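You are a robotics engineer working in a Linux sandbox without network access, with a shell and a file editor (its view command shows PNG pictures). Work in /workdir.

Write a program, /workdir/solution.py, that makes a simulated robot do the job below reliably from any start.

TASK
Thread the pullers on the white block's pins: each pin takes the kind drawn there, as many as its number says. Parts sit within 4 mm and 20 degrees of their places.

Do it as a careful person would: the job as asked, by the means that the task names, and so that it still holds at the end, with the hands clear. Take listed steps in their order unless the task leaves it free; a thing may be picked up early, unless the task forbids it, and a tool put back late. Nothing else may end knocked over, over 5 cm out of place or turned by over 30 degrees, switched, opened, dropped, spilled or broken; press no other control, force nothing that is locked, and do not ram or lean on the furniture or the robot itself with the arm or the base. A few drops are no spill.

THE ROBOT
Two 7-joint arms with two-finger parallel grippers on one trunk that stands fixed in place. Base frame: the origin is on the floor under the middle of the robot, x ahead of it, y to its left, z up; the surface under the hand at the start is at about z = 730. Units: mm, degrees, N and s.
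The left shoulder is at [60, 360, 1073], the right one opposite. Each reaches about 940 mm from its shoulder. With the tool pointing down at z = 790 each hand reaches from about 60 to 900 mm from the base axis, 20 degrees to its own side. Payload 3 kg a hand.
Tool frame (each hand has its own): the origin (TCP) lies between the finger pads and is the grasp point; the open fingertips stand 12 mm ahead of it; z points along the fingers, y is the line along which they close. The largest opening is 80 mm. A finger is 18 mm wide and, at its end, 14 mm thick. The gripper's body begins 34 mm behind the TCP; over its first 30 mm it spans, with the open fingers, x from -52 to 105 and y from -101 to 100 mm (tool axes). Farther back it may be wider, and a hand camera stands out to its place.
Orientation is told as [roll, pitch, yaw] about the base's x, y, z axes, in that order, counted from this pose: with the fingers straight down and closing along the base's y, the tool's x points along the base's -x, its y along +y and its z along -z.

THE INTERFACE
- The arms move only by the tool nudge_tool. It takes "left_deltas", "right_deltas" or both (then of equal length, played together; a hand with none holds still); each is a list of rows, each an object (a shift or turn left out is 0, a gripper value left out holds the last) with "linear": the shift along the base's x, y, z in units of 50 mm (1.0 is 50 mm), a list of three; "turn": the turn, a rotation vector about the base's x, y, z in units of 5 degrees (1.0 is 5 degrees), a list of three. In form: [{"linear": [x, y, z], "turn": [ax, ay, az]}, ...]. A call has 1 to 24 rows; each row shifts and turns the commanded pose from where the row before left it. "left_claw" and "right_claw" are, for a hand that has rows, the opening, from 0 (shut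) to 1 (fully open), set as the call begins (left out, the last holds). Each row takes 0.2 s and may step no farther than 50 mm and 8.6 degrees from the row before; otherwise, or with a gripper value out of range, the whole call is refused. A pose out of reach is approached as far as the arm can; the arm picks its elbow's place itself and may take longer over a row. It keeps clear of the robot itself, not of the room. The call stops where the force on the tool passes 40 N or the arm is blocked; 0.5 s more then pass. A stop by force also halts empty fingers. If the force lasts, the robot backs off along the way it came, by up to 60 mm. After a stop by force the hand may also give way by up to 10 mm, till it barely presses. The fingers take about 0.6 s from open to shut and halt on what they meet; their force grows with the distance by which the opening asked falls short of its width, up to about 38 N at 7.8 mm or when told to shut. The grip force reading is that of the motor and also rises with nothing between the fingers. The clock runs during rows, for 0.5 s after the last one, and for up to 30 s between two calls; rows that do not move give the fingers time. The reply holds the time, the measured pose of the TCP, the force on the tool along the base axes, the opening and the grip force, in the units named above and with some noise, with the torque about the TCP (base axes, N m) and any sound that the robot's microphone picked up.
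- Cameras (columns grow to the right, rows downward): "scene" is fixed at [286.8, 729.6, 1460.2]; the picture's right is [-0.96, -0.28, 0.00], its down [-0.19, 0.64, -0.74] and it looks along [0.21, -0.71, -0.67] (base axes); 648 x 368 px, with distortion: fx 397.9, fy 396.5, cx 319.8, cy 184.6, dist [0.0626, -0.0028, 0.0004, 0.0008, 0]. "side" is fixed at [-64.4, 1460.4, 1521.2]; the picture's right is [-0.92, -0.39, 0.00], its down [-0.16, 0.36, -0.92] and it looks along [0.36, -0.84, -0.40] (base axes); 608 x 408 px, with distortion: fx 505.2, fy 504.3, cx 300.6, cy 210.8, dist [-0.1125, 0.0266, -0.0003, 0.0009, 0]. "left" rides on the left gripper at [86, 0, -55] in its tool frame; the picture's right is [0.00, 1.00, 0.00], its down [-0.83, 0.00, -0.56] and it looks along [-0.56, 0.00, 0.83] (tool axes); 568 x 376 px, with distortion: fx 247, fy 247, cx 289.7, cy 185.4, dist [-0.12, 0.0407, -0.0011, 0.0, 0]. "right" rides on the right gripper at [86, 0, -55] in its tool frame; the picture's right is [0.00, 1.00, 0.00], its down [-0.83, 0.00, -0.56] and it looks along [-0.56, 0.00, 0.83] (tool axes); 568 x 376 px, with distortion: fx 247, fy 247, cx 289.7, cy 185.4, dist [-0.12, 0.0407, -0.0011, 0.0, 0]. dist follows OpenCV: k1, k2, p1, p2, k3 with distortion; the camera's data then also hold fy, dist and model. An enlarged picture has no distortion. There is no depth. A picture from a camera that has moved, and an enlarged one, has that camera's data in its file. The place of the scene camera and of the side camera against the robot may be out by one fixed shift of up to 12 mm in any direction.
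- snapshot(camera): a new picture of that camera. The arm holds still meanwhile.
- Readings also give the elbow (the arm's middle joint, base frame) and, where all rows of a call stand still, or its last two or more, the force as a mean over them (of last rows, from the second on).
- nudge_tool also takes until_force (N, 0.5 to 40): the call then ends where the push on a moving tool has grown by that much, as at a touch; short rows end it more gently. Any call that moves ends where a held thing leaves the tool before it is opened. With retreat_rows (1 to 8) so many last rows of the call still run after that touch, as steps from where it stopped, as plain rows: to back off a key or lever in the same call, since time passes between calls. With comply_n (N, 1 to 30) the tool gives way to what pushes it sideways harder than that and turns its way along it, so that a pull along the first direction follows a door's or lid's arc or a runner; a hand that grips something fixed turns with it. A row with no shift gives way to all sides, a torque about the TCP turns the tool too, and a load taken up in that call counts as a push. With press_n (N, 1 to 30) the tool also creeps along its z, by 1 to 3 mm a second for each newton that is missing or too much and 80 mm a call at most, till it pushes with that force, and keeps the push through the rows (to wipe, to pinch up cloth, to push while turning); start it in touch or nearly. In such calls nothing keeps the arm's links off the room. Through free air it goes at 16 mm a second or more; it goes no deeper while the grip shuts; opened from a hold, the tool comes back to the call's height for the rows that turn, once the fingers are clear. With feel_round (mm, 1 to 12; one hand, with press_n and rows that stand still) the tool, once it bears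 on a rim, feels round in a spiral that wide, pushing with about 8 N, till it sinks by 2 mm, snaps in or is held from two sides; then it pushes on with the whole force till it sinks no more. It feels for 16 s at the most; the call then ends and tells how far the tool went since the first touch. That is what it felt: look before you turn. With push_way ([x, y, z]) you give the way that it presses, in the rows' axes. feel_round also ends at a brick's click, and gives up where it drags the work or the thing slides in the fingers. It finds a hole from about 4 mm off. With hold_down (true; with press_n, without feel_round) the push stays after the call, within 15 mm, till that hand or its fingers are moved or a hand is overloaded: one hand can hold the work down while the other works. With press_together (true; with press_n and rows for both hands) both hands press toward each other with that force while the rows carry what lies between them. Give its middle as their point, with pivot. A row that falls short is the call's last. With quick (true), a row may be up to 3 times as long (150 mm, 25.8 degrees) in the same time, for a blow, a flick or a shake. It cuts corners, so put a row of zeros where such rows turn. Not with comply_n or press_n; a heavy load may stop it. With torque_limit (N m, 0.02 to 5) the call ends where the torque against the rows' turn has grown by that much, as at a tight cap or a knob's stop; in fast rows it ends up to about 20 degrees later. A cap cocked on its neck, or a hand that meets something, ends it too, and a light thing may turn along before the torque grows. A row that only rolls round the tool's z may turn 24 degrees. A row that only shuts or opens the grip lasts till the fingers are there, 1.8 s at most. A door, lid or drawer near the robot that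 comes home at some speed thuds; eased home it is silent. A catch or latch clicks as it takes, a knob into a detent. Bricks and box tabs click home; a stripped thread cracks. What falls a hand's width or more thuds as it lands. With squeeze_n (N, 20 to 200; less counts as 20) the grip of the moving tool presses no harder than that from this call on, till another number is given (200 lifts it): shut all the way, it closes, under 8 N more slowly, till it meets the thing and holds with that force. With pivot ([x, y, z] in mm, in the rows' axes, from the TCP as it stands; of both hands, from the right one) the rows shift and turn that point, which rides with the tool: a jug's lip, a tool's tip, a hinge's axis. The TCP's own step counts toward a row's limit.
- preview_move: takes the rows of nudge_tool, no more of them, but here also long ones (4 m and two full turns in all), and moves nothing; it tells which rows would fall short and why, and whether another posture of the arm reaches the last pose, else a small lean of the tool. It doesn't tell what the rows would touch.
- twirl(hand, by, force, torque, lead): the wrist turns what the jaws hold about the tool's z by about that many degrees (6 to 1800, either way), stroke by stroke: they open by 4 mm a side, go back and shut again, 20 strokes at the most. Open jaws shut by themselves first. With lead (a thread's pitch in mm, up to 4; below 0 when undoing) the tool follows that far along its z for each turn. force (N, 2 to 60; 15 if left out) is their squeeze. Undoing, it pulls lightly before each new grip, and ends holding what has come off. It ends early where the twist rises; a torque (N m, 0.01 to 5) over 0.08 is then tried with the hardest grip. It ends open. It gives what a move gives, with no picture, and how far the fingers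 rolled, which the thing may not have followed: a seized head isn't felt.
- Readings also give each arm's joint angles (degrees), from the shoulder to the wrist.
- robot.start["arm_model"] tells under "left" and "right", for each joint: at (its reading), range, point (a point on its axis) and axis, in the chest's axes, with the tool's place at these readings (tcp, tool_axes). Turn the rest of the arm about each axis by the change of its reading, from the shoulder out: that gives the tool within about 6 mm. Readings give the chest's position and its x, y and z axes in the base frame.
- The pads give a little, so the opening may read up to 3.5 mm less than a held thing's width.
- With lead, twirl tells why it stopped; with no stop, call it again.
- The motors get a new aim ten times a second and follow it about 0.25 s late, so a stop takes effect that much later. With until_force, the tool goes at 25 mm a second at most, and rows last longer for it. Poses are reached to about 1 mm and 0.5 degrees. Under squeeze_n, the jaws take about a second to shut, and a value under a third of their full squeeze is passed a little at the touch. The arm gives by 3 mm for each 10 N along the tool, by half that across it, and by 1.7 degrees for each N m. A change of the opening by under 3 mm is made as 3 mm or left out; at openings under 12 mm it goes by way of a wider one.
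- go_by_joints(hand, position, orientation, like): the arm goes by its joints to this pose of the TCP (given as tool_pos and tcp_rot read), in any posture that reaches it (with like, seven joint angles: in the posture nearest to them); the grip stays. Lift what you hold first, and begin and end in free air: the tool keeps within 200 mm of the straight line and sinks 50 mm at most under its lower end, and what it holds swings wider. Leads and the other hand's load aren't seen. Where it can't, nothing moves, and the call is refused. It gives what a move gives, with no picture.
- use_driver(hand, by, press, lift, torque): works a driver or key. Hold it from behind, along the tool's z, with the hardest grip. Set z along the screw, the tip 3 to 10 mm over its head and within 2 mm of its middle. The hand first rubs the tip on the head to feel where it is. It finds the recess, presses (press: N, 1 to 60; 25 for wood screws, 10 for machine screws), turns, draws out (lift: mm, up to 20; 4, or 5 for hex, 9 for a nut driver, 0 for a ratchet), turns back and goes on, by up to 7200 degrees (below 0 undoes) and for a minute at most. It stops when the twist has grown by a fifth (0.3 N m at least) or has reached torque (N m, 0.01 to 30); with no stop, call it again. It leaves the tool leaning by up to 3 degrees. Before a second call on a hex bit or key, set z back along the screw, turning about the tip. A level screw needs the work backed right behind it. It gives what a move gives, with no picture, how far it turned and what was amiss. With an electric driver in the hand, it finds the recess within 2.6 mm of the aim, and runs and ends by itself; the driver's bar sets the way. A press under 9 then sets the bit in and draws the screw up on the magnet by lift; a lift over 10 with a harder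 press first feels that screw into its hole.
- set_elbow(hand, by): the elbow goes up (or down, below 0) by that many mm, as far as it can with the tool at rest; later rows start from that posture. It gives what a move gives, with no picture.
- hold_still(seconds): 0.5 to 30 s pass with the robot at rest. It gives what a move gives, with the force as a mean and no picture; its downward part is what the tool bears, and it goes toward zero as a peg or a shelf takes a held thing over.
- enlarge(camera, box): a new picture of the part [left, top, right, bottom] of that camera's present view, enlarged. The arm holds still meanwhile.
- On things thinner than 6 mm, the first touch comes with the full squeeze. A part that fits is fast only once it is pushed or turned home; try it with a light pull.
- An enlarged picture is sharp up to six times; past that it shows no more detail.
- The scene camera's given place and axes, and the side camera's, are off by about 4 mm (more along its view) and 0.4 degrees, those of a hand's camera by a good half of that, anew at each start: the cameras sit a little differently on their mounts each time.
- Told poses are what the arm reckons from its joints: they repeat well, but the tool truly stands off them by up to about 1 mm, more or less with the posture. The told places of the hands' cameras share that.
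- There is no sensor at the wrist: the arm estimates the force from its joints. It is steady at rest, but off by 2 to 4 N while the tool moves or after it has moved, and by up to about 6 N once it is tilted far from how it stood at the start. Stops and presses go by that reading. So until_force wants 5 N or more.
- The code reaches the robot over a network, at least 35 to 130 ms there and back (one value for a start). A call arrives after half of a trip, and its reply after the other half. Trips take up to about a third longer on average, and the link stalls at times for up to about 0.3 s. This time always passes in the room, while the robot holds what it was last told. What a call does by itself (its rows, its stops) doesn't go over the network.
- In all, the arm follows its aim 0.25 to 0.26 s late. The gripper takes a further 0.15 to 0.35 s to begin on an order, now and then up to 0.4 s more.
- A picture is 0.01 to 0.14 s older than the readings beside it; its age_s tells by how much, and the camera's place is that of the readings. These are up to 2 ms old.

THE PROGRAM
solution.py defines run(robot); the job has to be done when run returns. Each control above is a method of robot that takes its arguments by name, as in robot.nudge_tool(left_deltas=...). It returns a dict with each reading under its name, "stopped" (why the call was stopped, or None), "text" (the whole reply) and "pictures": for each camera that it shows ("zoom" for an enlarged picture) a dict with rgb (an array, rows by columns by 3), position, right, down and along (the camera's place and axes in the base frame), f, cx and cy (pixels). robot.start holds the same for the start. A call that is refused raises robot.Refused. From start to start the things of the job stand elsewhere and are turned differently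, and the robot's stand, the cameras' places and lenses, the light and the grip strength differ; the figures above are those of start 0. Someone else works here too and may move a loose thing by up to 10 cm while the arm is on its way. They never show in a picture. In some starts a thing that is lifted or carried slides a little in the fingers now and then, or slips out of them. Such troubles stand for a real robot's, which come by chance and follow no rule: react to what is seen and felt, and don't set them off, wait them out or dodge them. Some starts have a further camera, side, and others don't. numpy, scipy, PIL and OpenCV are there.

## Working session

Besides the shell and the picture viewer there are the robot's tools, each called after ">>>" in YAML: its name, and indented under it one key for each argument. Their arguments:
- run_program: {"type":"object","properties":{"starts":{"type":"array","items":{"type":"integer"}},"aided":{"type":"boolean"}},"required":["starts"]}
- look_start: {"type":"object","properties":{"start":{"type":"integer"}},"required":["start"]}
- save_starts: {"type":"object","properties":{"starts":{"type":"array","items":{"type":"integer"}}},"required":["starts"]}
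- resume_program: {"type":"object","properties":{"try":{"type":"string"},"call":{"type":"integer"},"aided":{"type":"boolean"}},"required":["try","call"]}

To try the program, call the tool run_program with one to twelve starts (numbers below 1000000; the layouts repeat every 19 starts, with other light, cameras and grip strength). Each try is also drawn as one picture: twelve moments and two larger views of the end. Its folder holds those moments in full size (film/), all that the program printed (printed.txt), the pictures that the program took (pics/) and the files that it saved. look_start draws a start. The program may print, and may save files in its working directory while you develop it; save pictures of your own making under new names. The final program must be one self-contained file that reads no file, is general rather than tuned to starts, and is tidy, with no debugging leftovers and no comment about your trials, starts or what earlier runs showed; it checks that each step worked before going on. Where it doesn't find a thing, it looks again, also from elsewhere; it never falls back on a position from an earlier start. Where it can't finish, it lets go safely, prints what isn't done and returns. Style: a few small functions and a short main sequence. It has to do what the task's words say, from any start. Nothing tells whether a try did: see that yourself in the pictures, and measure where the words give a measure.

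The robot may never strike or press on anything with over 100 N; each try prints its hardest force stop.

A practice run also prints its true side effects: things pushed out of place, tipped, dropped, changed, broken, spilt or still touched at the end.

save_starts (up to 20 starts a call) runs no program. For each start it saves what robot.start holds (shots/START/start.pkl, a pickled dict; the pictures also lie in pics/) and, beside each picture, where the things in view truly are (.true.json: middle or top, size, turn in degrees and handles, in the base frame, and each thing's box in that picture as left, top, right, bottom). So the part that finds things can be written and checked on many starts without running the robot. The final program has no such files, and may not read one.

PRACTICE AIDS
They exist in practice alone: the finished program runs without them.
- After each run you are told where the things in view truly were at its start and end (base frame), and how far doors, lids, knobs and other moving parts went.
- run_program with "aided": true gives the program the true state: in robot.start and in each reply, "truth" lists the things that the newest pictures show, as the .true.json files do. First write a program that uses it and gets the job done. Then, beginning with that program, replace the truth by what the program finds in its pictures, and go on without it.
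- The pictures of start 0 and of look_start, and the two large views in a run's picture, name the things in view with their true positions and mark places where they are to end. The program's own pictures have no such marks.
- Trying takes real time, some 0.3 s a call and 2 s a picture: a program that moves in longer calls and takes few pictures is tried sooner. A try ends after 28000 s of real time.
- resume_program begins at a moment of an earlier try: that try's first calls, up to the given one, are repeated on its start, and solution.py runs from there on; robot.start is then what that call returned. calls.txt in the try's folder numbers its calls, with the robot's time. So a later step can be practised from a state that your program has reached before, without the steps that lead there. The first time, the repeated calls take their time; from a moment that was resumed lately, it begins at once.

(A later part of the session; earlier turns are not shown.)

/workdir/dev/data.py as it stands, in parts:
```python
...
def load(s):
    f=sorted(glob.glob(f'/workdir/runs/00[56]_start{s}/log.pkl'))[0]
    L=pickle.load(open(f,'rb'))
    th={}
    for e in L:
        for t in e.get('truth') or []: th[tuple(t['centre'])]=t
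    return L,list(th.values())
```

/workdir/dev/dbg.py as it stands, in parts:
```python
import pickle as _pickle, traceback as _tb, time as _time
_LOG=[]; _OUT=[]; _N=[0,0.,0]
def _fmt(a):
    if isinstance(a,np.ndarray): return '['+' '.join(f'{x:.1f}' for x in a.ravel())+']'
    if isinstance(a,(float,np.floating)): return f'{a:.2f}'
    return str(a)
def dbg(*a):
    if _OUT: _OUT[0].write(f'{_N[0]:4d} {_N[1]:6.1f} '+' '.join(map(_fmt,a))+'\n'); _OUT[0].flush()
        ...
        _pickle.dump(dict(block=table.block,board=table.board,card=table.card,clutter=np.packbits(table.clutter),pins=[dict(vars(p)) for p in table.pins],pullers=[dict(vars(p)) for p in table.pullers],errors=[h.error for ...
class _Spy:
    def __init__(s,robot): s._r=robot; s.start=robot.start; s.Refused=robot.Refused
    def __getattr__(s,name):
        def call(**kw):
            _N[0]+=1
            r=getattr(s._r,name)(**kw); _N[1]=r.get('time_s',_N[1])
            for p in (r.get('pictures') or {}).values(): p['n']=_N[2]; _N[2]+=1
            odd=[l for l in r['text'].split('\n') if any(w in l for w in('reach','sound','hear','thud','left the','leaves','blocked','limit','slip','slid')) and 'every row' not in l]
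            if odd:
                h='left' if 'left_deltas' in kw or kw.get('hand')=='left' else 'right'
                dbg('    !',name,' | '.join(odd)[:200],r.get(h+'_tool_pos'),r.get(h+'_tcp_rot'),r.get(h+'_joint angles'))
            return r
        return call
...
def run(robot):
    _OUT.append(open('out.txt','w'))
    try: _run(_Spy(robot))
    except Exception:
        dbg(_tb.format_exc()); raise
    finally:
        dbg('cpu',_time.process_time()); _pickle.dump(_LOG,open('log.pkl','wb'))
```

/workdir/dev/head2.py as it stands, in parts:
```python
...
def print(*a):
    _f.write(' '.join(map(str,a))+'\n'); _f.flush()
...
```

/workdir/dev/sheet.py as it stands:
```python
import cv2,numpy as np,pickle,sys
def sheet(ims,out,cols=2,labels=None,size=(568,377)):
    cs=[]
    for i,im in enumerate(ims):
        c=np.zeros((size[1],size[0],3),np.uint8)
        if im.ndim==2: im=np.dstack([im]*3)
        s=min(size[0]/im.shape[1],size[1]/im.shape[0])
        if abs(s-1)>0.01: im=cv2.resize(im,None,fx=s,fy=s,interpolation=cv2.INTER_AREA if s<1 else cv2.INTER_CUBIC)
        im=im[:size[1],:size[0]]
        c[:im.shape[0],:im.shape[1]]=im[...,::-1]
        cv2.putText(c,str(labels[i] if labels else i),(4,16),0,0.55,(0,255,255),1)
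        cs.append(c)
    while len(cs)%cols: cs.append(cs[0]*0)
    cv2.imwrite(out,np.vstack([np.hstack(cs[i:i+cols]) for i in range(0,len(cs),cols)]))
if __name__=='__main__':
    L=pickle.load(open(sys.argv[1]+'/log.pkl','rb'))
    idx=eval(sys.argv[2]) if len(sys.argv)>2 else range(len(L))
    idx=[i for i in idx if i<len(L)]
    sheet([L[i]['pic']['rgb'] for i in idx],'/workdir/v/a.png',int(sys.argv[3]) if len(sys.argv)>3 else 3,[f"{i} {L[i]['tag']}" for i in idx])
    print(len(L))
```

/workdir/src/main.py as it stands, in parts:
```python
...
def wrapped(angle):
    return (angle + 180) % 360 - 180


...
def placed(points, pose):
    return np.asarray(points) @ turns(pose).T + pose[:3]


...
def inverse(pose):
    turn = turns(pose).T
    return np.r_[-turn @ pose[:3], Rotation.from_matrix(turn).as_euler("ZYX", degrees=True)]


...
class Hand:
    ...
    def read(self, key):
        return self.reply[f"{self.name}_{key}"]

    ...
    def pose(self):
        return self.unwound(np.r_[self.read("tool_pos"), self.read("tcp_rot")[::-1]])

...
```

```bash
cd /workdir; sed -n 800,1300p src/main.py
```

```text
    for view in views:
        table.note_pullers(view)
    for view in views:
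        table.note_clutter(view)
    keep("survey", views, found=len(table.pullers))  #D
    for puller in table.pullers:  #D
        dbg("   found", puller.kind, puller.middle(), puller.pose[3:], puller.quality)  #D


# Planning

@dataclass
class Grasp:
    hand: Hand
    pose: np.ndarray
    width: float
    opening: float
    pin: Pin
    cost: float


def pin_for(hand, kind, yaw_in_hand):
    """The open pin farthest on this hand's side that it reaches with a puller so turned in it."""
    pins = sorted(hand.table.open_pins(kind), key=lambda pin: -hand.side * pin.pose[1])
    for pin in pins:
        pose = compose(pin.pose, np.array([EYE_TO_GRIP, 0, FINGERTIP, -yaw_in_hand, 0, 0]))
        if hand.reaches(np.array([pose, shifted(pose, z=60)])).all():
            return pin
    return None


def plan_grasp(hand, puller, chart):
    """The best way for a hand to take a puller; one with a pin holds it so that it can be threaded."""
    table, ways = hand.table, PINCHES[puller.kind]
    pins = [pin_for(hand, puller.kind, yaw) for yaw in (0, 180)]
    way, flip, pitch, tight = grid(range(len(ways)), (0, 1), span(24, 8), (0, 1)).astype(int).T
    x, y, heading, width, offset = ways[way].T
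    across = np.c_[-np.sin(np.radians(heading)), np.cos(np.radians(heading)), 0 * x] @ turns(puller.pose).T
    middle = placed(level(np.c_[x, y], THICKNESS / 2), puller.pose)
    yaw = np.degrees(np.arctan2(-across[:, 0], across[:, 1])) + 180 * flip
    poses = np.c_[middle, yaw, pitch, 0 * x]
    corner = np.sign(pitch) * np.maximum(0, abs(pitch) - 8) * 0.35
    poses[:, :3] -= np.einsum("nij,nj->ni", turns(poses), np.c_[corner, 0 * x, 0 * x + THICKNESS / 2 - FINGERTIP])
    poses[:, 2] -= abs(across[:, 2]) * width / 2
    direct = ((heading == 0) & (abs(x - EYE_TO_GRIP) < 1) & (pitch == 0) & (lean(puller.pose) == 0)
              & np.array([pin is not None for pin in pins])[flip])
    cost = (30 * ~direct + 6 * tight + 0.4 * abs(pitch) + abs(offset) * (1 + abs(pitch) / 8) + 4 * (heading % 90 > 0)
            + 0.2 * np.linalg.norm(middle - puller.middle(), axis=1) + 30 * abs(across[:, 2]) + 2 * flip * direct
            + 0.01 * abs(hand.twist(poses) - hand.twist(hand.pose)) + RNG.uniform(0, 12 * puller.misses, len(x)))
    usable = np.flatnonzero(hand.reaches(poses) & (abs(across[:, 2]) < 0.4) & (abs(offset) < 6.2 - abs(pitch) / 8))
    usable = usable[np.argsort(cost[usable])]
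    charts = [cv2.dilate(chart, disc(margin)) for margin in (4, 2)]
    openings = width + np.where(tight, 5, 8)
    spare = 2 + (9 - abs(corner)) * abs(np.sin(np.radians(pitch)))
    for part in np.array_split(usable, len(usable) // 150 + 1):
        floors = [table.lowest(wide, poses[part], openings[part]) for wide in charts] if len(part) else [[], []]
        for i, z in zip(part, np.where(tight[part], floors[1], floors[0])):
            if z < poses[i, 2] + spare[i]:
                pose = at_height(poses[i], max(z, poses[i, 2] - 2 * (lean(puller.pose) > 0)))
                return Grasp(hand, pose, width[i], openings[i], pins[flip[i]] if direct[i] else None, cost[i])
    return None


def plan_drag(hand, puller, chart):
    """A pose with the shut fingertips on a puller's back, and the way to draw it into the open."""
    table, outline = hand.table, puller.outline(0)
    high = chart > outline[:, 2].min() + 3
    room = depth_in(~high) - depth_in(high)
    ways, lengths = level(arc(1)[:-1], 0), np.arange(0, 160, 6)
    gaps = table.lookup(room, outline + ways[:, None, None] * lengths[:, None, None]).min(2)
    depths = placed(puller.middle() + ways[:, None] * lengths[:, None], inverse(table.board))[..., 0]
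    safe = depths > min(depths[0, 0], -BOARD_HALF[0] - FREE_IN_FRONT) - 1
    free = np.logical_and.accumulate(safe & (gaps > min(gaps[0, 0], 3) - 1.5), axis=1)
    worth = np.where(free, gaps.clip(max=12) - 0.05 * lengths, -99)[:, 1:].max(1)
    options = grid(span(9, 3), span(6, 3), range(0, 360, 15), span(16, 8))
    backs = placed(level(options[:, :2] + (19, 0), THICKNESS), puller.pose)
    poses = np.c_[backs, options[:, 2:], np.zeros(len(options))]
    poses[:, :3] += np.einsum("nij,nj->ni", turns(poses), np.c_[-8 * np.sign(options[:, 3]), 0 * backs[:, 0], 0 * backs[:, 0] + FINGERTIP])
    cost = np.hypot(options[:, 0], 2 * options[:, 1]) + abs(options[:, 3]) + 0.01 * abs(hand.twist(poses) - hand.twist(hand.pose))
    poses = poses[[i for i in np.argsort(cost) if abs(options[i, 1]) < 6 or options[i, 3] == 0]]
    wide = cv2.dilate(chart, disc(2))

    def passing(poses, shift):
        moved = poses + np.r_[shift, 0, 0, 0]
        return poses[hand.reaches(moved) & (table.lowest(wide, moved, np.zeros(len(poses))) < poses[:, 2] - 1.5)]

    poses = np.concatenate([passing(part, (0, 0, 0)) for part in np.array_split(poses, 12)])[:150]
    for index in np.argsort(-worth)[:(worth > -50).sum()]:
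        fitting = poses
        for length in lengths[free[index]][1:7]:
            fitting = passing(fitting, ways[index] * length) if len(fitting) else fitting
        if len(fitting):
            return fitting[0], ways[index] * length
    return None


def free_spot(hand, kind, held):
    """A pose in which a hand lays its puller down in the open, from where it can be threaded."""
    table, chart = hand.table, hand.table.obstacles()
    room = depth_in(cv2.morphologyEx(chart, cv2.MORPH_GRADIENT, disc(1)) == 0)
    spots = placed(level(grid(span(130, 13), span(390, 13)), 0), table.board)
    spots[:, 2] = table.lookup(chart, spots)
    spots = np.c_[spots, 0 * spots][(table.lookup(room, spots) > 30) & (spots[:, 2] <= TRAY_FLOOR)]
    takers = [(taker, flip) for taker in (hand, hand.other) for flip in (0, 180) if pin_for(taker, kind, flip)]
    wide, options = cv2.dilate(chart, disc(8)), []
    for yaw in range(0, 360, 30):
        lying = compose(np.array([0, 0, 0, yaw, 0, 0]), np.array([-17, 0, 0, 0, 0, 0]))
        laying = compose(lying, inverse(held))
        laying[4:] = laying[4:].clip((-24, -5), (24, 5))
        laying[:3] = placed((17, 0, 0), lying) - placed(placed((17, 0, 0), held), np.r_[0, 0, 0, laying[3:]])
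        poses = spots + laying
        cost = (0.02 * np.linalg.norm((poses - hand.pose)[:, :2], axis=1) + 0.02 * abs(hand.twist(poses) - hand.twist(hand.pose))
                - table.lookup(room, spots).clip(0, 55) + 100)
        for taker, flip in takers:
            taking = spots + compose(lying, np.array([EYE_TO_GRIP, 0, FINGERTIP, flip, 0, 0]))
            turned = [taker.reaches(taking + (30, 0, 0, turn, 0, 0)) for turn in (-25, 25)]
            cost -= 50 * (turned[0] & turned[1] & (cost > 0)) * (1 + (taker is hand))
        options += [(cost[i], poses[i], spots[i] + lying) for i in np.flatnonzero(hand.reaches(poses))]
    for _, pose, lying in sorted(options, key=lambda option: option[0]):
        trials = np.array([pose, compose(lying, np.array([EYE_TO_GRIP, 0, FINGERTIP, 0, 0, 0])),
                           compose(lying, np.array([EYE_TO_GRIP, 0, FINGERTIP, 180, 0, 0]))])
        openings = np.array([hand.read("finger_gap") + 12, 34, 34])
        if (table.lowest(wide, trials, openings) < table.lowest(np.broadcast_to(lying[2], wide.shape), trials, openings) + 1).all():
            return pose, lying
    return None


# Handling

def look_around(hand, puller, point):
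    """Look for a lost puller round a point; keep it on the list only if it turns up."""
    point = np.r_[point[:2], TRAY_FLOOR]
    follow_block(hand)
    view = hand.aim(point, 120, 340) and hand.view(point, 140)
    if not view or not hand.table.find_again(puller, view):
        hand.table.pullers.remove(puller)
    keep("around", [view] * bool(view), found=puller in hand.table.pullers)  #D


def inspect(hand, puller):
    """Look closely at how a puller lies; tell whether it is still there."""
    table = hand.table
    hand.take_over()
    if not hand.aim(puller.middle(), 45, 180):
        return False
    above = hand.view(puller.middle(), 55)
    if not table.find_again(puller, above):
        keep("missing", [above], puller.kind, puller.pose)  #D
        return False
    edges, eye = PULLERS[puller.kind], above.cells(placed((0, 0, THICKNESS), puller.pose))
    floor = np.median(table.lookup(table.heights, puller.outline()))
    flat = np.r_[above.world(eye, floor + THICKNESS)[:2], floor, puller.pose[3], 0, 0]
    flat, flat_score = refine([above], edges, flat, (0.6, 0.6, 0, 2, 0, 0))
    ground = table.lookup(cv2.dilate(table.obstacles(but=puller), disc(6)), placed(edges[:, :3], flat))
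    puller.pose = flat
    keep("above", [above], puller.kind, flat, score=flat_score, ground=np.ptp(ground))  #D
    if (np.ptp(ground) > 0 or flat_score < 0.5 or puller.misses) and hand.aim(puller.middle(), 40, 170, least_slant=0.35):
        aslant = hand.view(puller.middle(), 45)
        tilted, score = fit_tilted([above, aslant], edges, eye, flat)
        again, again_score = refine([aslant], edges, flat, (0.7, 0.7, 0, 1, 0, 0))
        if np.linalg.norm((again - flat)[:2]) > 2 or (flat_score + again_score) / 2 < score - 0.01:
            puller.pose = tilted
        keep("inspect", [above, aslant], puller.kind, tilted, score=score, floor=floor, flat=(flat_score + again_score) / 2, off=np.linalg.norm((again - flat)[:2]), chose="flat" if puller.pose is flat else "TILTED")  #D
    return True


def fit_tilted(views, edges, eye, flat):
    """The best pose, and its score, with the eye anywhere on its ray in the first view."""
    options = grid(flat[2] + np.arange(-8, 36, 2), [flat[3]], span(45, 7.5), span(50, 12.5))
    poses = np.c_[[views[0].world(eye, z) for z in options[:, 0]], options[:, 1:]]
    poses[:, :3] -= THICKNESS * turns(poses)[:, :, 2]
    starts = poses[np.argsort(-match(views, edges, poses, 0.8))[:4]]
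    return max((refine(views, edges, pose, (0.7, 0.7, 1.2, 2, 4, 7)) for pose in starts), key=lambda fit: fit[1])


def come_over(hand, pose, opening, puller):
    """Bring the hand over a pose at a puller; return the pose put right by a last look, or None."""
    hand.take_over()
    hover = at_height(pose, max(pose[2] + 40, BLOCK_TOP + FINGERTIP + 8))
    hand.travel(hover, opening)
    view = hand.view(puller.middle(), 35, past_fingers=True)
    seen, score = refine([view], PULLERS[puller.kind], puller.pose, (1.2, 1.2, 0, 1.5, 0, 0))
    keep("hover", [view], puller.kind, seen, score=score, by=(seen - puller.pose)[[0, 1, 3]])  #D
    if score > 0.4 and np.linalg.norm((seen - puller.pose)[:2]) < 4:
        pose, puller.pose = shifted(pose, *(seen - puller.pose)[:2]), seen
    elif hand.table.in_sight(view.place, puller.outline()[::6, None]).all():
        return None
    hand.settle(at_height(pose, hover[2] - 10))
    return pose


def pick(grasp, puller):
    """Take a puller and lift it; return its pose in the hand, or None."""
    hand, held = grasp.hand, None
    pose = come_over(hand, grasp.pose, grasp.opening, puller)
    if pose is None:
        return None
    if hand.touch(pose[2] + 0.8):
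        dbg("   TOUCHED", wrapped(hand.pose - pose), hand.read("force"))  #D
        hand.move(shifted(hand.pose, z=1))
    if hand.pose[2] < pose[2] + 4:
        hand.grip(grasp.width - 10 if grasp.width > 25 else 0)
        dbg("   shut", hand.read("finger_gap"), grasp.width, hand.read("finger_force"), wrapped(hand.pose - pose))  #D
        if hand.holds() and abs(hand.read("finger_gap") - grasp.width + 1) < 5:
            held = compose(inverse(hand.pose), puller.pose)
        else:
            hand.grip(grasp.opening)
    hand.move(shifted(hand.pose, z=30), step=10)
    return held


def drag(hand, puller, chart):
    """Draw a puller that the fingers can't get round into the open; tell whether there was a way."""
    plan = plan_drag(hand, puller, chart)
    dbg("   DRAG", *(plan or ["none"]))  #D
    pose = plan and come_over(hand, plan[0], 0, puller)
    if pose is None:
        return False
    if hand.touch(pose[2] - 6) and hand.pose[2] < pose[2] + 4:
        dbg("   on it", wrapped(hand.pose - pose))  #D
        hand.nudge([{}] * 3 + [{"linear": (plan[1] / 9 / 50).tolist()}] * 9, press_n=8)
        puller.pose, puller.misses = shifted(puller.pose, *0.6 * plan[1]), 0
    hand.move(shifted(hand.pose, z=30), step=10)
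    return True


def see_held(hand, kind, held):
    """The puller's pose in the hand, checked by the camera, or None if it has slid too far."""
    expected = compose(hand.pose, held)
    view = hand.view(Puller(kind, expected).middle(), 33, past_fingers=True)
    pose, score = refine([view], PULLERS[kind], expected, (1.5, 1, 0, 4, 0, 0))
    seen = compose(inverse(hand.pose), pose)
    keep("held", [view], kind, seen, score=score, by=wrapped(seen - held)[[0, 1, 3]], prior=held, hand=hand.pose, name=hand.name, gap=hand.read("finger_gap"))  #D
    if score < 0.35 or abs(seen[0] - held[0]) > 4.5:
        dbg("   SLID")  #D
        return None
    return shifted(seen, x=(held[0] - seen[0]) / 2)


def see_pin(hand, pin, held, within):
    """A pin's next seat by this hand's own camera, from the digit beside it; None if that isn't there."""
    pose = compose(pin.pose, inverse(held * (1, 1, 1, 1, 0, 0)))
    camera = pin.digit + placed((-50, 0, 0), np.r_[0, 0, 0, pose[3:]])
    hand.travel(at_height(shifted(pose, *(camera - placed(hand.camera, pose))), PIN_TOP + FINGERTIP + 25))
    view = hand.view(pin.digit, 30)
    keep("digit", [view], pose=pin.pose, marks=[(np.round(ink.mean(0) - pin.digit, 1)[:2].tolist(), round(len(ink) / view.scale ** 2 / pin.digit_area, 2)) for ink in blue_marks(view)])  #D
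    for ink in blue_marks(view):
        shift = ink.mean(0) - pin.digit
        if np.linalg.norm(shift) < within and read_digit(ink, pin.pose) == pin.wanted:
            return shifted(pin.seat(pin.count), *shift[:2])
    dbg("   NO DIGIT")  #D
    return None


def see_seated(hand, pin, seat):
    """Tell whether a puller is seen lying on its seat."""
    view = hand.view(Puller(pin.kind, seat).middle(), 35, past_fingers=True)
    pose, score = refine([view], PULLERS[pin.kind], seat, (1, 1, 0, 3, 0, 0))
    keep("seated", [view], pin.kind, pose, score=score, off=(pose - seat)[[0, 1, 3]])  #D
    return score > 0.35 and np.linalg.norm((pose - seat)[:2]) < 4 and abs(pose[3] - seat[3]) < 12


def lower_on_pin(hand, goal, over):
    """Go down from over a pin, giving way to it; tell whether the puller got down to its seat."""
    hand.settle(over)
    dbg("   over", wrapped(hand.pose - over), truth_near(hand))  #D
    for _ in range(5):
        hand.move(at_height(hand.pose, goal[2] - 1.5), step=1.4, until_force=6)
        dbg("   threading", wrapped(hand.pose - goal), hand.read("force"), hand.read("finger_gap"), (hand.reply["stopped"] or "")[28:70])  #D
        if not goal[2] + 1.5 < hand.pose[2] < over[2] - 7 or not hand.holds():
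            break
        hand.move(shifted(hand.pose, *np.multiply(hand.read("force")[:2], 0.12)))
    return hand.pose[2] < goal[2] + 3


def thread(hand, pin, held):
    """Bring the held puller's eye down over its pin and let go; tell whether it sits right."""
    seat = see_pin(hand, pin, held, 4)
    if seat is None:
        follow_block(hand)
        seat = see_pin(hand, pin, held, 8)
    held = None if seat is None else see_held(hand, pin.kind, held)
    if held is None:
        return False
    for offset in (0, 2.5, -2.5):
        goal = compose(seat, inverse(shifted(held, x=offset) * (1, 1, 1, 1, 0, 0)))
        over = shifted(goal, z=PIN_TOP + 4 - seat[2])
        if lower_on_pin(hand, goal, over):
            hand.grip(hand.read("finger_gap") + 12)
            hand.move(at_height(hand.pose, over[2] + 15), step=10)
            return see_seated(hand, pin, seat)
        hand.move(at_height(hand.pose, over[2]), step=5)
        if not hand.holds():
            break
    return False


def set_down(hand, puller, held):
    """Lay the held puller down where it is easy to take again; tell whether it got there."""
    pose, lying = free_spot(hand, puller.kind, held) or (compose(puller.pose, inverse(held)), puller.pose)
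    dbg("   set down", pose, lying)  #D
    try:
        hand.travel(shifted(pose, z=35))
    except Blocked:
        if hand.holds():
            raise
        return False
    hand.touch(pose[2])
    hand.grip(hand.read("finger_gap") + 10)
    hand.move(shifted(pose, z=40))
    puller.pose = lying
    return True


def feel_stack(hand, pin):
    """Count the pullers on a pin by touching the top one."""
    hand.take_over()
    poses = np.array([compose(pin.pose, np.array([20, 0, FINGERTIP, yaw, 0, 0])) for yaw in (0, 180)])
    pose = poses[hand.reaches(poses).argmax()]
    hand.travel(shifted(pose, z=35), 0)
    hand.grip(0)
    hand.touch(pose[2] + pin.wanted * THICKNESS + 3)
    hand.move(shifted(pose, z=-2), step=1.2, until_force=6)
    dbg("   FELT", pin.kind, pin.count, hand.pose[2] - pose[2])  #D
    pin.count, pin.in_doubt = max(0, round((hand.pose[2] - pose[2]) / THICKNESS)), False
    hand.move(shifted(pose, z=40))
    hand.table.redraw()
    if pin.count > pin.wanted:
        hand.table.pullers.append(Puller(pin.kind, pin.seat(pin.count - 1)))


def deliver(grasp, puller, held):
    """Put the held puller on its pin, or else down in the open; look for it if it gets lost."""
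    hand, table = grasp.hand, grasp.hand.table
    table.pullers.remove(puller)
    try:
        if grasp.pin and hand.holds() and thread(hand, grasp.pin, held):
            grasp.pin.count += 1
            table.redraw()
            return
    except Blocked as trouble:
        dbg("   BLOCKED", trouble, hand.pose, hand.read("finger_gap"))  #D
        pass
    laid = hand.holds() and set_down(hand, puller, held)
    table.pullers.append(puller)
    if not laid:
        dbg("   LOST", hand.pose)  #D
        table.doubt(hand.pose)
        look_around(hand, puller, hand.pose)


def fetch(table, hands, puller):
    """Bring one puller a step on: onto its pin if a hand can so take it, else into the open."""
    puller.tries += 1
    hand = nearer(hands, puller.middle())
    dbg("FETCH", puller.kind, puller.middle(), "try", puller.tries, hand.name)  #D
    if not inspect(hand, puller):
        look_around(hand, puller, puller.middle())
        return
    table.doubt(puller.middle())
    chart = table.obstacles(but=puller)
    grasp = min(filter(None, (plan_grasp(each, puller, chart) for each in (hand, hand.other))),
                key=lambda grasp: grasp.cost + 8 * (grasp.hand is not hand), default=None)
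    if (grasp is None or puller.misses > 1) and drag(hand, puller, chart) or grasp is None:
        return
    dbg("   grasp", grasp.hand.name, grasp.pose, grasp.width, grasp.opening, grasp.cost, "direct" if grasp.pin else "indirect")  #D
    held = pick(grasp, puller)
    if held is None:
        dbg("   PICK FAILED")  #D
        puller.misses += 1
    else:
        puller.misses = 0
        deliver(grasp, puller, held)


def next_puller(table):
    """The next puller to fetch: any astray on the block, then kind by kind across the table."""
    kinds = list(FLANKS)
    wanted = [puller for puller in table.pullers
              if puller.tries < 12 and (table.open_pins(puller.kind) or table.on_block(puller.middle()))]
    return min(wanted, default=None, key=lambda puller: (
        puller.tries // 5, not table.on_block(puller.middle()), kinds.index(puller.kind),
        puller.pose[1] * (-1) ** kinds.index(puller.kind)))


def fill_pins(table, hands):
    """Fetch pullers till no known one is of use."""
    for _ in range(90):
        puller, doubtful = next_puller(table), [pin for pin in table.pins if pin.in_doubt]
        try:
            if doubtful and not (puller and table.on_block(puller.middle())):
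                feel_stack(nearer(hands, doubtful[0].digit), doubtful[0])
            elif puller:
                fetch(table, hands, puller)
            else:
                return
        except Blocked as trouble:
            dbg("   BLOCKED IN LOOP", trouble, hands[0].pose, hands[1].pose)  #D
            if any(hand.holds() for hand in hands):
                raise


def check_block(table, hands):
    """Look the block over once more; tell whether every pin is full and nothing lies askew on it."""
    centre = placed((0, 0, BLOCK_TOP), table.block)
    for y in (-70, 70):
        target = placed((0, y, BLOCK_TOP), table.block)
        hand = nearer(hands, centre)
        hand.take_over()
        if hand.aim(target, 90, 250, (0, 180)):
            view = hand.view(target, np.array([100, 110]))
            table.note_pullers(view)
            keep("end", [view], left=len(table.pullers))  #D
    return next_puller(table) is None and all(pin.count == pin.wanted for pin in table.pins)


def run(robot):
    table = Table()
    hands = [Hand(robot, name, table) for name in ("left", "right")]
    hands[0].other, hands[1].other = hands[1], hands[0]
    find_block(table, hands)
    for hand in hands[::-1]:
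        calibrate(hand, table)
    read_pins(hands[0], table)
    for offset in ((0, 0), (60, 90), (-40, -80)):
        survey(table, hands, offset)
        dump(table, hands)  #D
        fill_pins(table, hands)
        if check_block(table, hands):
            break
    dbg("END", [(pin.count, pin.wanted) for pin in table.pins], sum(pin.count for pin in table.pins))  #D
    for hand in hands:
        hand.park()
```

```bash
cd /workdir; cat dev/lib.py; cat dev/sum.py; ls runs runs/011 runs/011/* | head -80
```

```text
import sys,pickle,glob,re,cv2,numpy as np
sys.path[:0]=['/workdir/src','/workdir/dev']
import main as M
from main import *
from sheet import sheet
M.dbg=lambda *a:None; M.keep=lambda *a,**k:None
np.set_printoptions(precision=2,suppress=True,linewidth=170)
def folder(n,s=None):
    return sorted(glob.glob(f'/workdir/runs/{int(n):03d}_start{"*" if s is None else s}'))[0]
class Pic(dict):
    def __missing__(p,k):
        if k!='rgb': raise KeyError(k)
        p[k]=cv2.imread(p['file'])[...,::-1].copy(); return p[k]
def log(n,s=None):
    f=folder(n,s); L=pickle.load(open(f+'/log.pkl','rb'))
    files=sorted([x for x in glob.glob(f+'/pics/*.png') if '/000_' not in x],key=lambda x:int(x.split('/')[-1].split('_')[0]))
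    for e in L:
        e['views']=[(v[0] if 'rgb' in v[0] else Pic(v[0],file=files[v[0]['n']]),*v[1:]) for v in e['views']]
    return L
def show(n,s,idx,out='/workdir/v/a.png',cols=4,size=(380,380),raw=False):
    L=log(n,s); ims=[]; lab=[]
    for i in idx:
        e=L[i]
        for a in e['views']:
            v=View(*a); im=v.rgb
            if raw: im=a[0]['rgb']
            elif e['kind'] and e['pose'] is not None: im=draw(v,PULLERS[e['kind']],compose(e['hand'],e['pose']) if 'hand' in e else e['pose'])
            ims.append(im); lab.append(f"{s}:{i} {e['tag']}")
    if out: sheet(ims,out,cols,lab,size=size)
    return ims,lab
def draw(v,edges,pose,im=None,col=(255,0,0),k=1,r=12):
    if im is None: im=cv2.resize(v.rgb,None,fx=k,fy=k,interpolation=cv2.INTER_CUBIC)
    e=edges[edges[:,6]==0] if edges.shape[1]>6 else edges
    for x,y in (v.cells(placed(e[:,:3],pose))+.5)*k-.5:
        if abs(x)<1e4 and abs(y)<1e4: cv2.circle(im,(int(x*16),int(y*16)),r,col,-1,cv2.LINE_AA,4)
    return im
def table_of(n,s=None):
    d=pickle.load(open(folder(n,s)+'/table.pkl','rb'))
    t=Table()
    t.block,t.board,t.card=d['block'],d['board'],d['card']
    t.clutter=np.unpackbits(d['clutter']).reshape(Table.SHAPE)
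    t.pins=[Pin(**p) for p in d['pins']]; t.pullers=[Puller(**p) for p in d['pullers']]
    t.redraw()
    class R: start=d['start']
    hands=[Hand(R,n,t) for n in('left','right')]
    for h,e in zip(hands,d['errors']): h.error=e
    hands[0].other,hands[1].other=hands[::-1]
    return t,hands
import sys,glob,re
n=int(sys.argv[1]); only=sys.argv[2:]
fs=sorted(glob.glob(f'/workdir/runs/{n:03d}_start*'),key=lambda f:int(f.split('start')[-1]))
keys=['FETCH','indirect','TILTED','DRAG','missing','PICK FAILED','TOUCHED','SLID','NO DIGIT','BLOCKED','LOST','FELT','limit','out of reach','Traceback']
for f in fs:
    try: t=open(f+'/out.txt').read()
    except: print(f,'no out'); continue
    end=[l for l in t.split('\n') if ' END ' in l]
    last=t.strip().split('\n')[-1]
    print(f.split('start')[-1].rjust(3),'done',end[0].split()[-1] if end else '??',' '.join(last.split()[:4]),'|',', '.join(f'{k} {t.count(k)}' for k in keys if k in t),'| found',re.findall(r'survey None None found (\d+)',t))
runs:
002_start0
003_start1
004_start9
005_start0
005_start1
005_start2
005_start3
005_start4
005_start5
005_start6
005_start7
005_start8
005_start9
006_start10
006_start11
006_start12
006_start13
006_start14
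006_start15
006_start16
006_start17
006_start18
007_start1
008_start0
009_start0
010_start0
011_start0
011_start1
011_start2
011_start3
011_start4
011_start5
011_start6
011_start7
011_start8
011_start9ls: cannot access 'runs/011': No such file or directory
ls: cannot access 'runs/011/*': No such file or directory
```

View /workdir/start0/pics/000_scene.png

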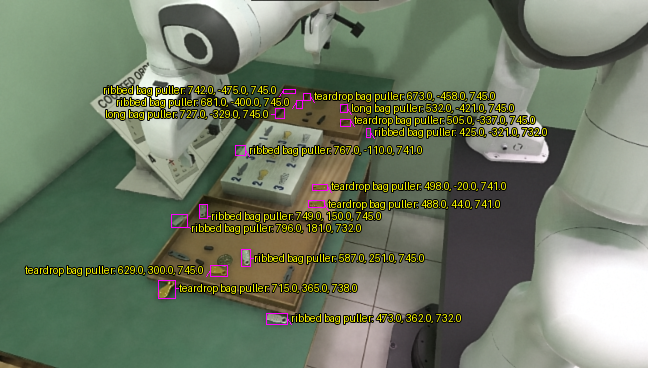

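```bash
cd /workdir; python3 - <<'EOF'
s=open('dev/dbg.py').read()
s=s.replace("_LOG=[]; _OUT=[]; _N=[0,0.,0]","_LOG=[]; _OUT=[]; _N=[0,0.,0]; _CAP=[2400]; _TRUTH=[[]]; _ELB=[1e9,-1e9]\nclass _TimeUp(BaseException): pass")
s=s.replace("""            r=getattr(s._r,name)(**kw); _N[1]=r.get('time_s',_N[1])
""","""            if _N[1]>_CAP[0]: raise _TimeUp()
            r=getattr(s._r,name)(**kw); _N[1]=r.get('time_s',_N[1])
            if r.get('truth'): _TRUTH[0]=r['truth']
            if 'right_elbow' in r: _ELB[0]=min(_ELB[0],r['right_elbow'][1]); _ELB[1]=max(_ELB[1],r['left_elbow'][1])
""")
s=s.replace("""    except Exception:
        dbg(_tb""","""    except _TimeUp: dbg('TIME UP')
    except Exception:
        dbg(_tb""")
s=s.replace("dbg('cpu',_time.process_time());","dbg('cpu',_time.process_time(),'elbows',*_ELB);")
s=s.replace("class _Spy:",'''def truth_near(hand):
    t=_TRUTH[0]
    if isinstance(t,dict): t=t.get('things',[])
    if not t: return ''
    try:
        e=min(t,key=lambda e:np.linalg.norm(np.array(e.get('centre',(0,0,0)))-hand.pose[:3]))
        return f"truth {e['name'][:4]} {_fmt(placed(np.array(e['centre'],float),inverse(hand.pose)))} yaw {wrapped(e.get('yaw',0)-hand.pose[3]):.1f} tilt {e.get('tilt')}"
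    except Exception as x: return repr(x)
class _Spy:''')
open('dev/dbg.py','w').write(s)
EOF
ls runs/011_start3 | head -20; ls shots | head -3; python3 - <<'EOF'
import json,glob
f=glob.glob('/workdir/shots/3/pics/*true.json')
print(f); print(json.dumps(json.load(open(f[0])))[:900])
EOF
grep -n "DRAG\|on it\|limit" runs/011_start*/out.txt | cut -c1-260 | head -60
```

```text
calls.txt
film
film.png
log.pkl
out.txt
pics
printed.txt
solution.py
table.pkl
0
1
10
['/workdir/shots/3/pics/000_side.true.json', '/workdir/shots/3/pics/000_scene.true.json', '/workdir/shots/3/pics/000_right.true.json', '/workdir/shots/3/pics/000_left.true.json']
{"time_s": 0.0, "things": [{"name": "ribbed bag puller", "centre": [790.0, 239.0, 732.0], "size": [42.0, 15.0, 5.0], "yaw": -102.0, "tilt": 0, "foot_top_z": [730.0, 735.0], "box": [123, 307, 139, 322]}, {"name": "ribbed bag puller", "centre": [518.0, 219.0, 745.0], "size": [42.0, 15.0, 5.0], "yaw": -173.0, "tilt": 0, "foot_top_z": [743.0, 748.0], "box": [287, 319, 316, 328]}, {"name": "ribbed bag puller", "centre": [486.0, -301.0, 745.0], "size": [42.0, 15.0, 5.0], "yaw": -151.0, "tilt": 0, "foot_top_z": [743.0, 748.0]}, {"name": "ribbed bag puller", "centre": [529.0, 294.0, 745.0], "size": [42.0, 15.0, 5.0], "yaw": -9.0, "tilt": 0, "foot_top_z": [743.0, 748.0], "box": [267, 347, 297, 361]}, {"name": "ribbed bag puller", "centre": [487.0, -390.0, 745.0], "size": [42.0, 15.0, 5.0], "yaw": -177.0, "tilt": 0, "foot_top_z": [743.0, 748.0], "box": [350, 194, 366, 197]}, {"name": "ribbed bag p
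runs/011_start0/out.txt:39:  69  124.3    DRAG [737.1 -475.6 760.0 90.0 0.0 0.0] [-18.0 31.2 0.0]
runs/011_start0/out.txt:41:  74  131.9    on it [0.7 0.0 0.4 0.1 0.1 0.0]
runs/011_start0/out.txt:42:  75  133.6     ! nudge_tool stopped in row 6 (right hand): the force on the tool passed its limit at 40 N (the readings are from after the stop); the commanded pose is now the measured one [737.9, -471.9, 760.3] [-0.1, 0.1, 90.1] [-
runs/011_start0/out.txt:49:  85  142.4    DRAG [736.6 -472.3 760.0 105.0 0.0 0.0] [-18.0 31.2 0.0]
runs/011_start0/out.txt:51:  90  149.5    on it [0.1 0.0 0.5 0.2 0.0 -0.2]
runs/011_start0/out.txt:116: 254  376.2    DRAG [750.7 144.8 760.0 0.0 0.0 0.0] [-31.2 18.0 0.0]
runs/011_start0/out.txt:118: 259  384.4    on it [0.7 0.4 0.1 0.1 0.2 0.3]
runs/011_start1/out.txt:216: 520  826.8    DRAG [380.9 78.5 760.0 270.0 0.0 0.0] [25.5 25.5 0.0]
runs/011_start1/out.txt:218: 525  834.1    on it [-0.0 0.6 0.3 0.1 -0.1 0.2]
runs/011_start1/out.txt:219: 526  837.2     ! nudge_tool stopped in row 12 (left hand): the force on the tool passed its limit at 40 N (the readings are from after the stop); the commanded pose is now the measured one [402.6, 99.6, 760.5] [-0.1, 0.0, -90.0] [2
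runs/011_start1/out.txt:322: 800 1225.7    DRAG [362.6 -510.4 760.0 15.0 0.0 0.0] [36.0 0.0 0.0]
runs/011_start1/out.txt:324: 807 1236.7    on it [-0.2 0.2 0.5 0.0 0.0 -0.1]
runs/011_start1/out.txt:325: 808 1239.2     ! nudge_tool stopped in row 10 (right hand): the force on the tool passed its limit at 40 N (the readings are from after the stop); the commanded pose is now the measured one [384.2, -509.5, 760.3] [-0.1, 0.0, 15.1] 
runs/011_start2/out.txt:50:  98  177.4    DRAG [471.1 -414.9 760.0 60.0 0.0 0.0] [36.0 0.0 0.0]
runs/011_start2/out.txt:52: 104  185.3    on it [-0.2 -0.3 0.3 -0.2 0.0 0.1]
runs/011_start2/out.txt:122: 275  441.6    DRAG [869.2 245.6 748.7 315.0 -16.0 0.0] [0.0 36.0 0.0]
runs/011_start2/out.txt:124: 282  455.3    on it [0.3 0.0 0.5 0.2 0.1 -0.4]
runs/011_start3/out.txt:75: 168  263.5    DRAG [773.0 -146.5 753.3 345.0 8.0 0.0] [0.0 36.0 0.0]
runs/011_start3/out.txt:77: 175  274.8    on it [0.4 0.6 2.0 0.1 0.2 0.2]
runs/011_start3/out.txt:85: 187  289.8    DRAG [790.2 -153.0 747.0 345.0 0.0 0.0] [9.3 34.8 0.0]
runs/011_start3/out.txt:87: 194  302.1    on it [0.7 -0.1 -0.3 -0.2 -0.1 0.0]
runs/011_start3/out.txt:106: 241  376.1    DRAG [793.4 149.0 752.2 300.0 -8.0 0.0] [36.0 0.0 0.0]
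runs/011_start3/out.txt:111: 252  389.6    DRAG [793.8 149.1 752.3 300.0 -8.0 0.0] [36.0 0.0 0.0]
runs/011_start3/out.txt:113: 257  397.1    on it [0.6 -0.2 3.9 0.0 0.2 0.0]
runs/011_start3/out.txt:114: 258  399.7     ! nudge_tool stopped in row 11 (left hand): the force on the tool passed its limit at 40 N (the readings are from after the stop); the commanded pose is now the measured one [817.7, 148.6, 744.1] [-0.3, -7.6, -60.0] 
runs/011_start3/out.txt:121: 268  410.1    DRAG [798.5 156.4 748.0 180.0 8.0 0.0] [36.0 0.0 0.0]
runs/011_start3/out.txt:123: 275  420.1    on it [-1.0 0.1 1.1 -0.2 0.2 0.1]
runs/011_start3/out.txt:124: 276  421.9     ! nudge_tool stopped in row 7 (left hand): the force on the tool passed its limit at 40 N (the readings are from after the stop); the commanded pose is now the measured one [805.8, 156.0, 749.1] [0.2, 8.1, 179.9] [4.
runs/011_start3/out.txt:130: 284  428.5    DRAG [804.9 155.4 748.0 180.0 8.0 0.0] [34.8 9.3 0.0]
runs/011_start3/out.txt:132: 290  436.6    on it [0.5 -0.2 1.1 0.2 0.1 0.0]
runs/011_start3/out.txt:294: 700 1013.5    DRAG [424.4 -401.1 748.0 0.0 8.0 0.0] [-0.0 -36.0 0.0]
runs/011_start3/out.txt:296: 706 1022.0    on it [-0.3 -0.0 0.0 0.1 0.3 -0.2]
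runs/011_start3/out.txt:297: 707 1023.6     ! nudge_tool stopped in row 6 (right hand): the force on the tool passed its limit at 40 N (the readings are from after the stop); the commanded pose is now the measured one [424.6, -404.4, 748.0] [0.0, 8.0, 0.2] [-2
runs/011_start3/out.txt:304: 717 1033.3    DRAG [424.6 -403.4 748.0 0.0 8.0 0.0] [-0.0 -36.0 0.0]
runs/011_start3/out.txt:306: 722 1040.4    on it [-0.4 -0.1 0.0 0.2 0.3 0.1]
runs/011_start3/out.txt:307: 723 1042.2     ! nudge_tool stopped in row 6 (right hand): the force on the tool passed its limit at 40 N (the readings are from after the stop); the commanded pose is now the measured one [424.9, -407.0, 748.3] [0.1, 8.1, 0.3] [-2
runs/011_start3/out.txt:314: 733 1051.4    DRAG [425.3 -408.6 748.0 0.0 8.0 0.0] [-0.0 -36.0 0.0]
runs/011_start3/out.txt:316: 738 1058.0    on it [-0.4 0.2 0.2 0.0 0.2 -0.1]
runs/011_start3/out.txt:317: 739 1061.1     ! nudge_tool stopped in row 12 (right hand): the force on the tool passed its limit at 40 N (the readings are from after the stop); the commanded pose is now the measured one [424.9, -441.0, 748.1] [0.0, 8.1, 0.1] [-
runs/011_start3/out.txt:321: 745 1066.5    DRAG [425.0 -431.7 748.0 0.0 8.0 0.0] [-0.0 -36.0 0.0]
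runs/011_start3/out.txt:323: 751 1074.7    on it [-0.3 -0.1 0.2 -0.3 0.0 0.4]
runs/011_start3/out.txt:324: 752 1076.6     ! nudge_tool stopped in row 7 (right hand): the force on the tool passed its limit at 40 N (the readings are from after the stop); the commanded pose is now the measured one [425.4, -440.8, 748.4] [0.3, 7.6, -0.2] [-
runs/011_start3/out.txt:331: 762 1086.0    DRAG none
runs/011_start3/out.txt:335: 766 1090.4    DRAG none
runs/011_start3/out.txt:339: 770 1094.8    DRAG none
runs/011_start3/out.txt:343: 774 1099.2    DRAG none
runs/011_start3/out.txt:347: 778 1103.6    DRAG none
runs/011_start3/out.txt:396: 897 1273.5    DRAG none
runs/011_start3/out.txt:400: 901 1277.3    DRAG none
runs/011_start3/out.txt:404: 905 1282.0    DRAG none
runs/011_start3/out.txt:408: 909 1286.4    DRAG none
runs/011_start3/out.txt:412: 913 1291.7    DRAG none
runs/011_start3/out.txt:416: 917 1296.2    DRAG none
runs/011_start3/out.txt:420: 921 1300.7    DRAG none
runs/011_start4/out.txt:1:   1    3.1     ! nudge_tool stopped in row 12 (right hand): the force on the tool passed its limit at 50 N (the readings are from after the stop); the commanded pose is now the measured one [471.3, -486.7, 1050.5] [-0.2, -0.1, 1.2] [
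runs/011_start4/out.txt:20:<run_path>.Blocked: stopped in row 12 (right hand): the force on the tool passed its limit at 50 N (the readings are from after the stop); the commanded pose is now the measured one
runs/011_start6/out.txt:104: 237  366.2    DRAG [735.1 350.7 750.3 180.0 0.0 0.0] [36.0 0.0 0.0]
runs/011_start6/out.txt:109: 249  381.9    DRAG [734.9 351.4 751.0 180.0 0.0 0.0] [36.0 0.0 0.0]
runs/011_start6/out.txt:111: 256  389.9    on it [-0.4 -0.3 3.5 -0.1 -0.1 -0.2]
runs/011_start6/out.txt:216: 515  757.4    DRAG [374.3 -235.8 750.5 0.0 0.0 0.0] [0.0 36.0 0.0]
```

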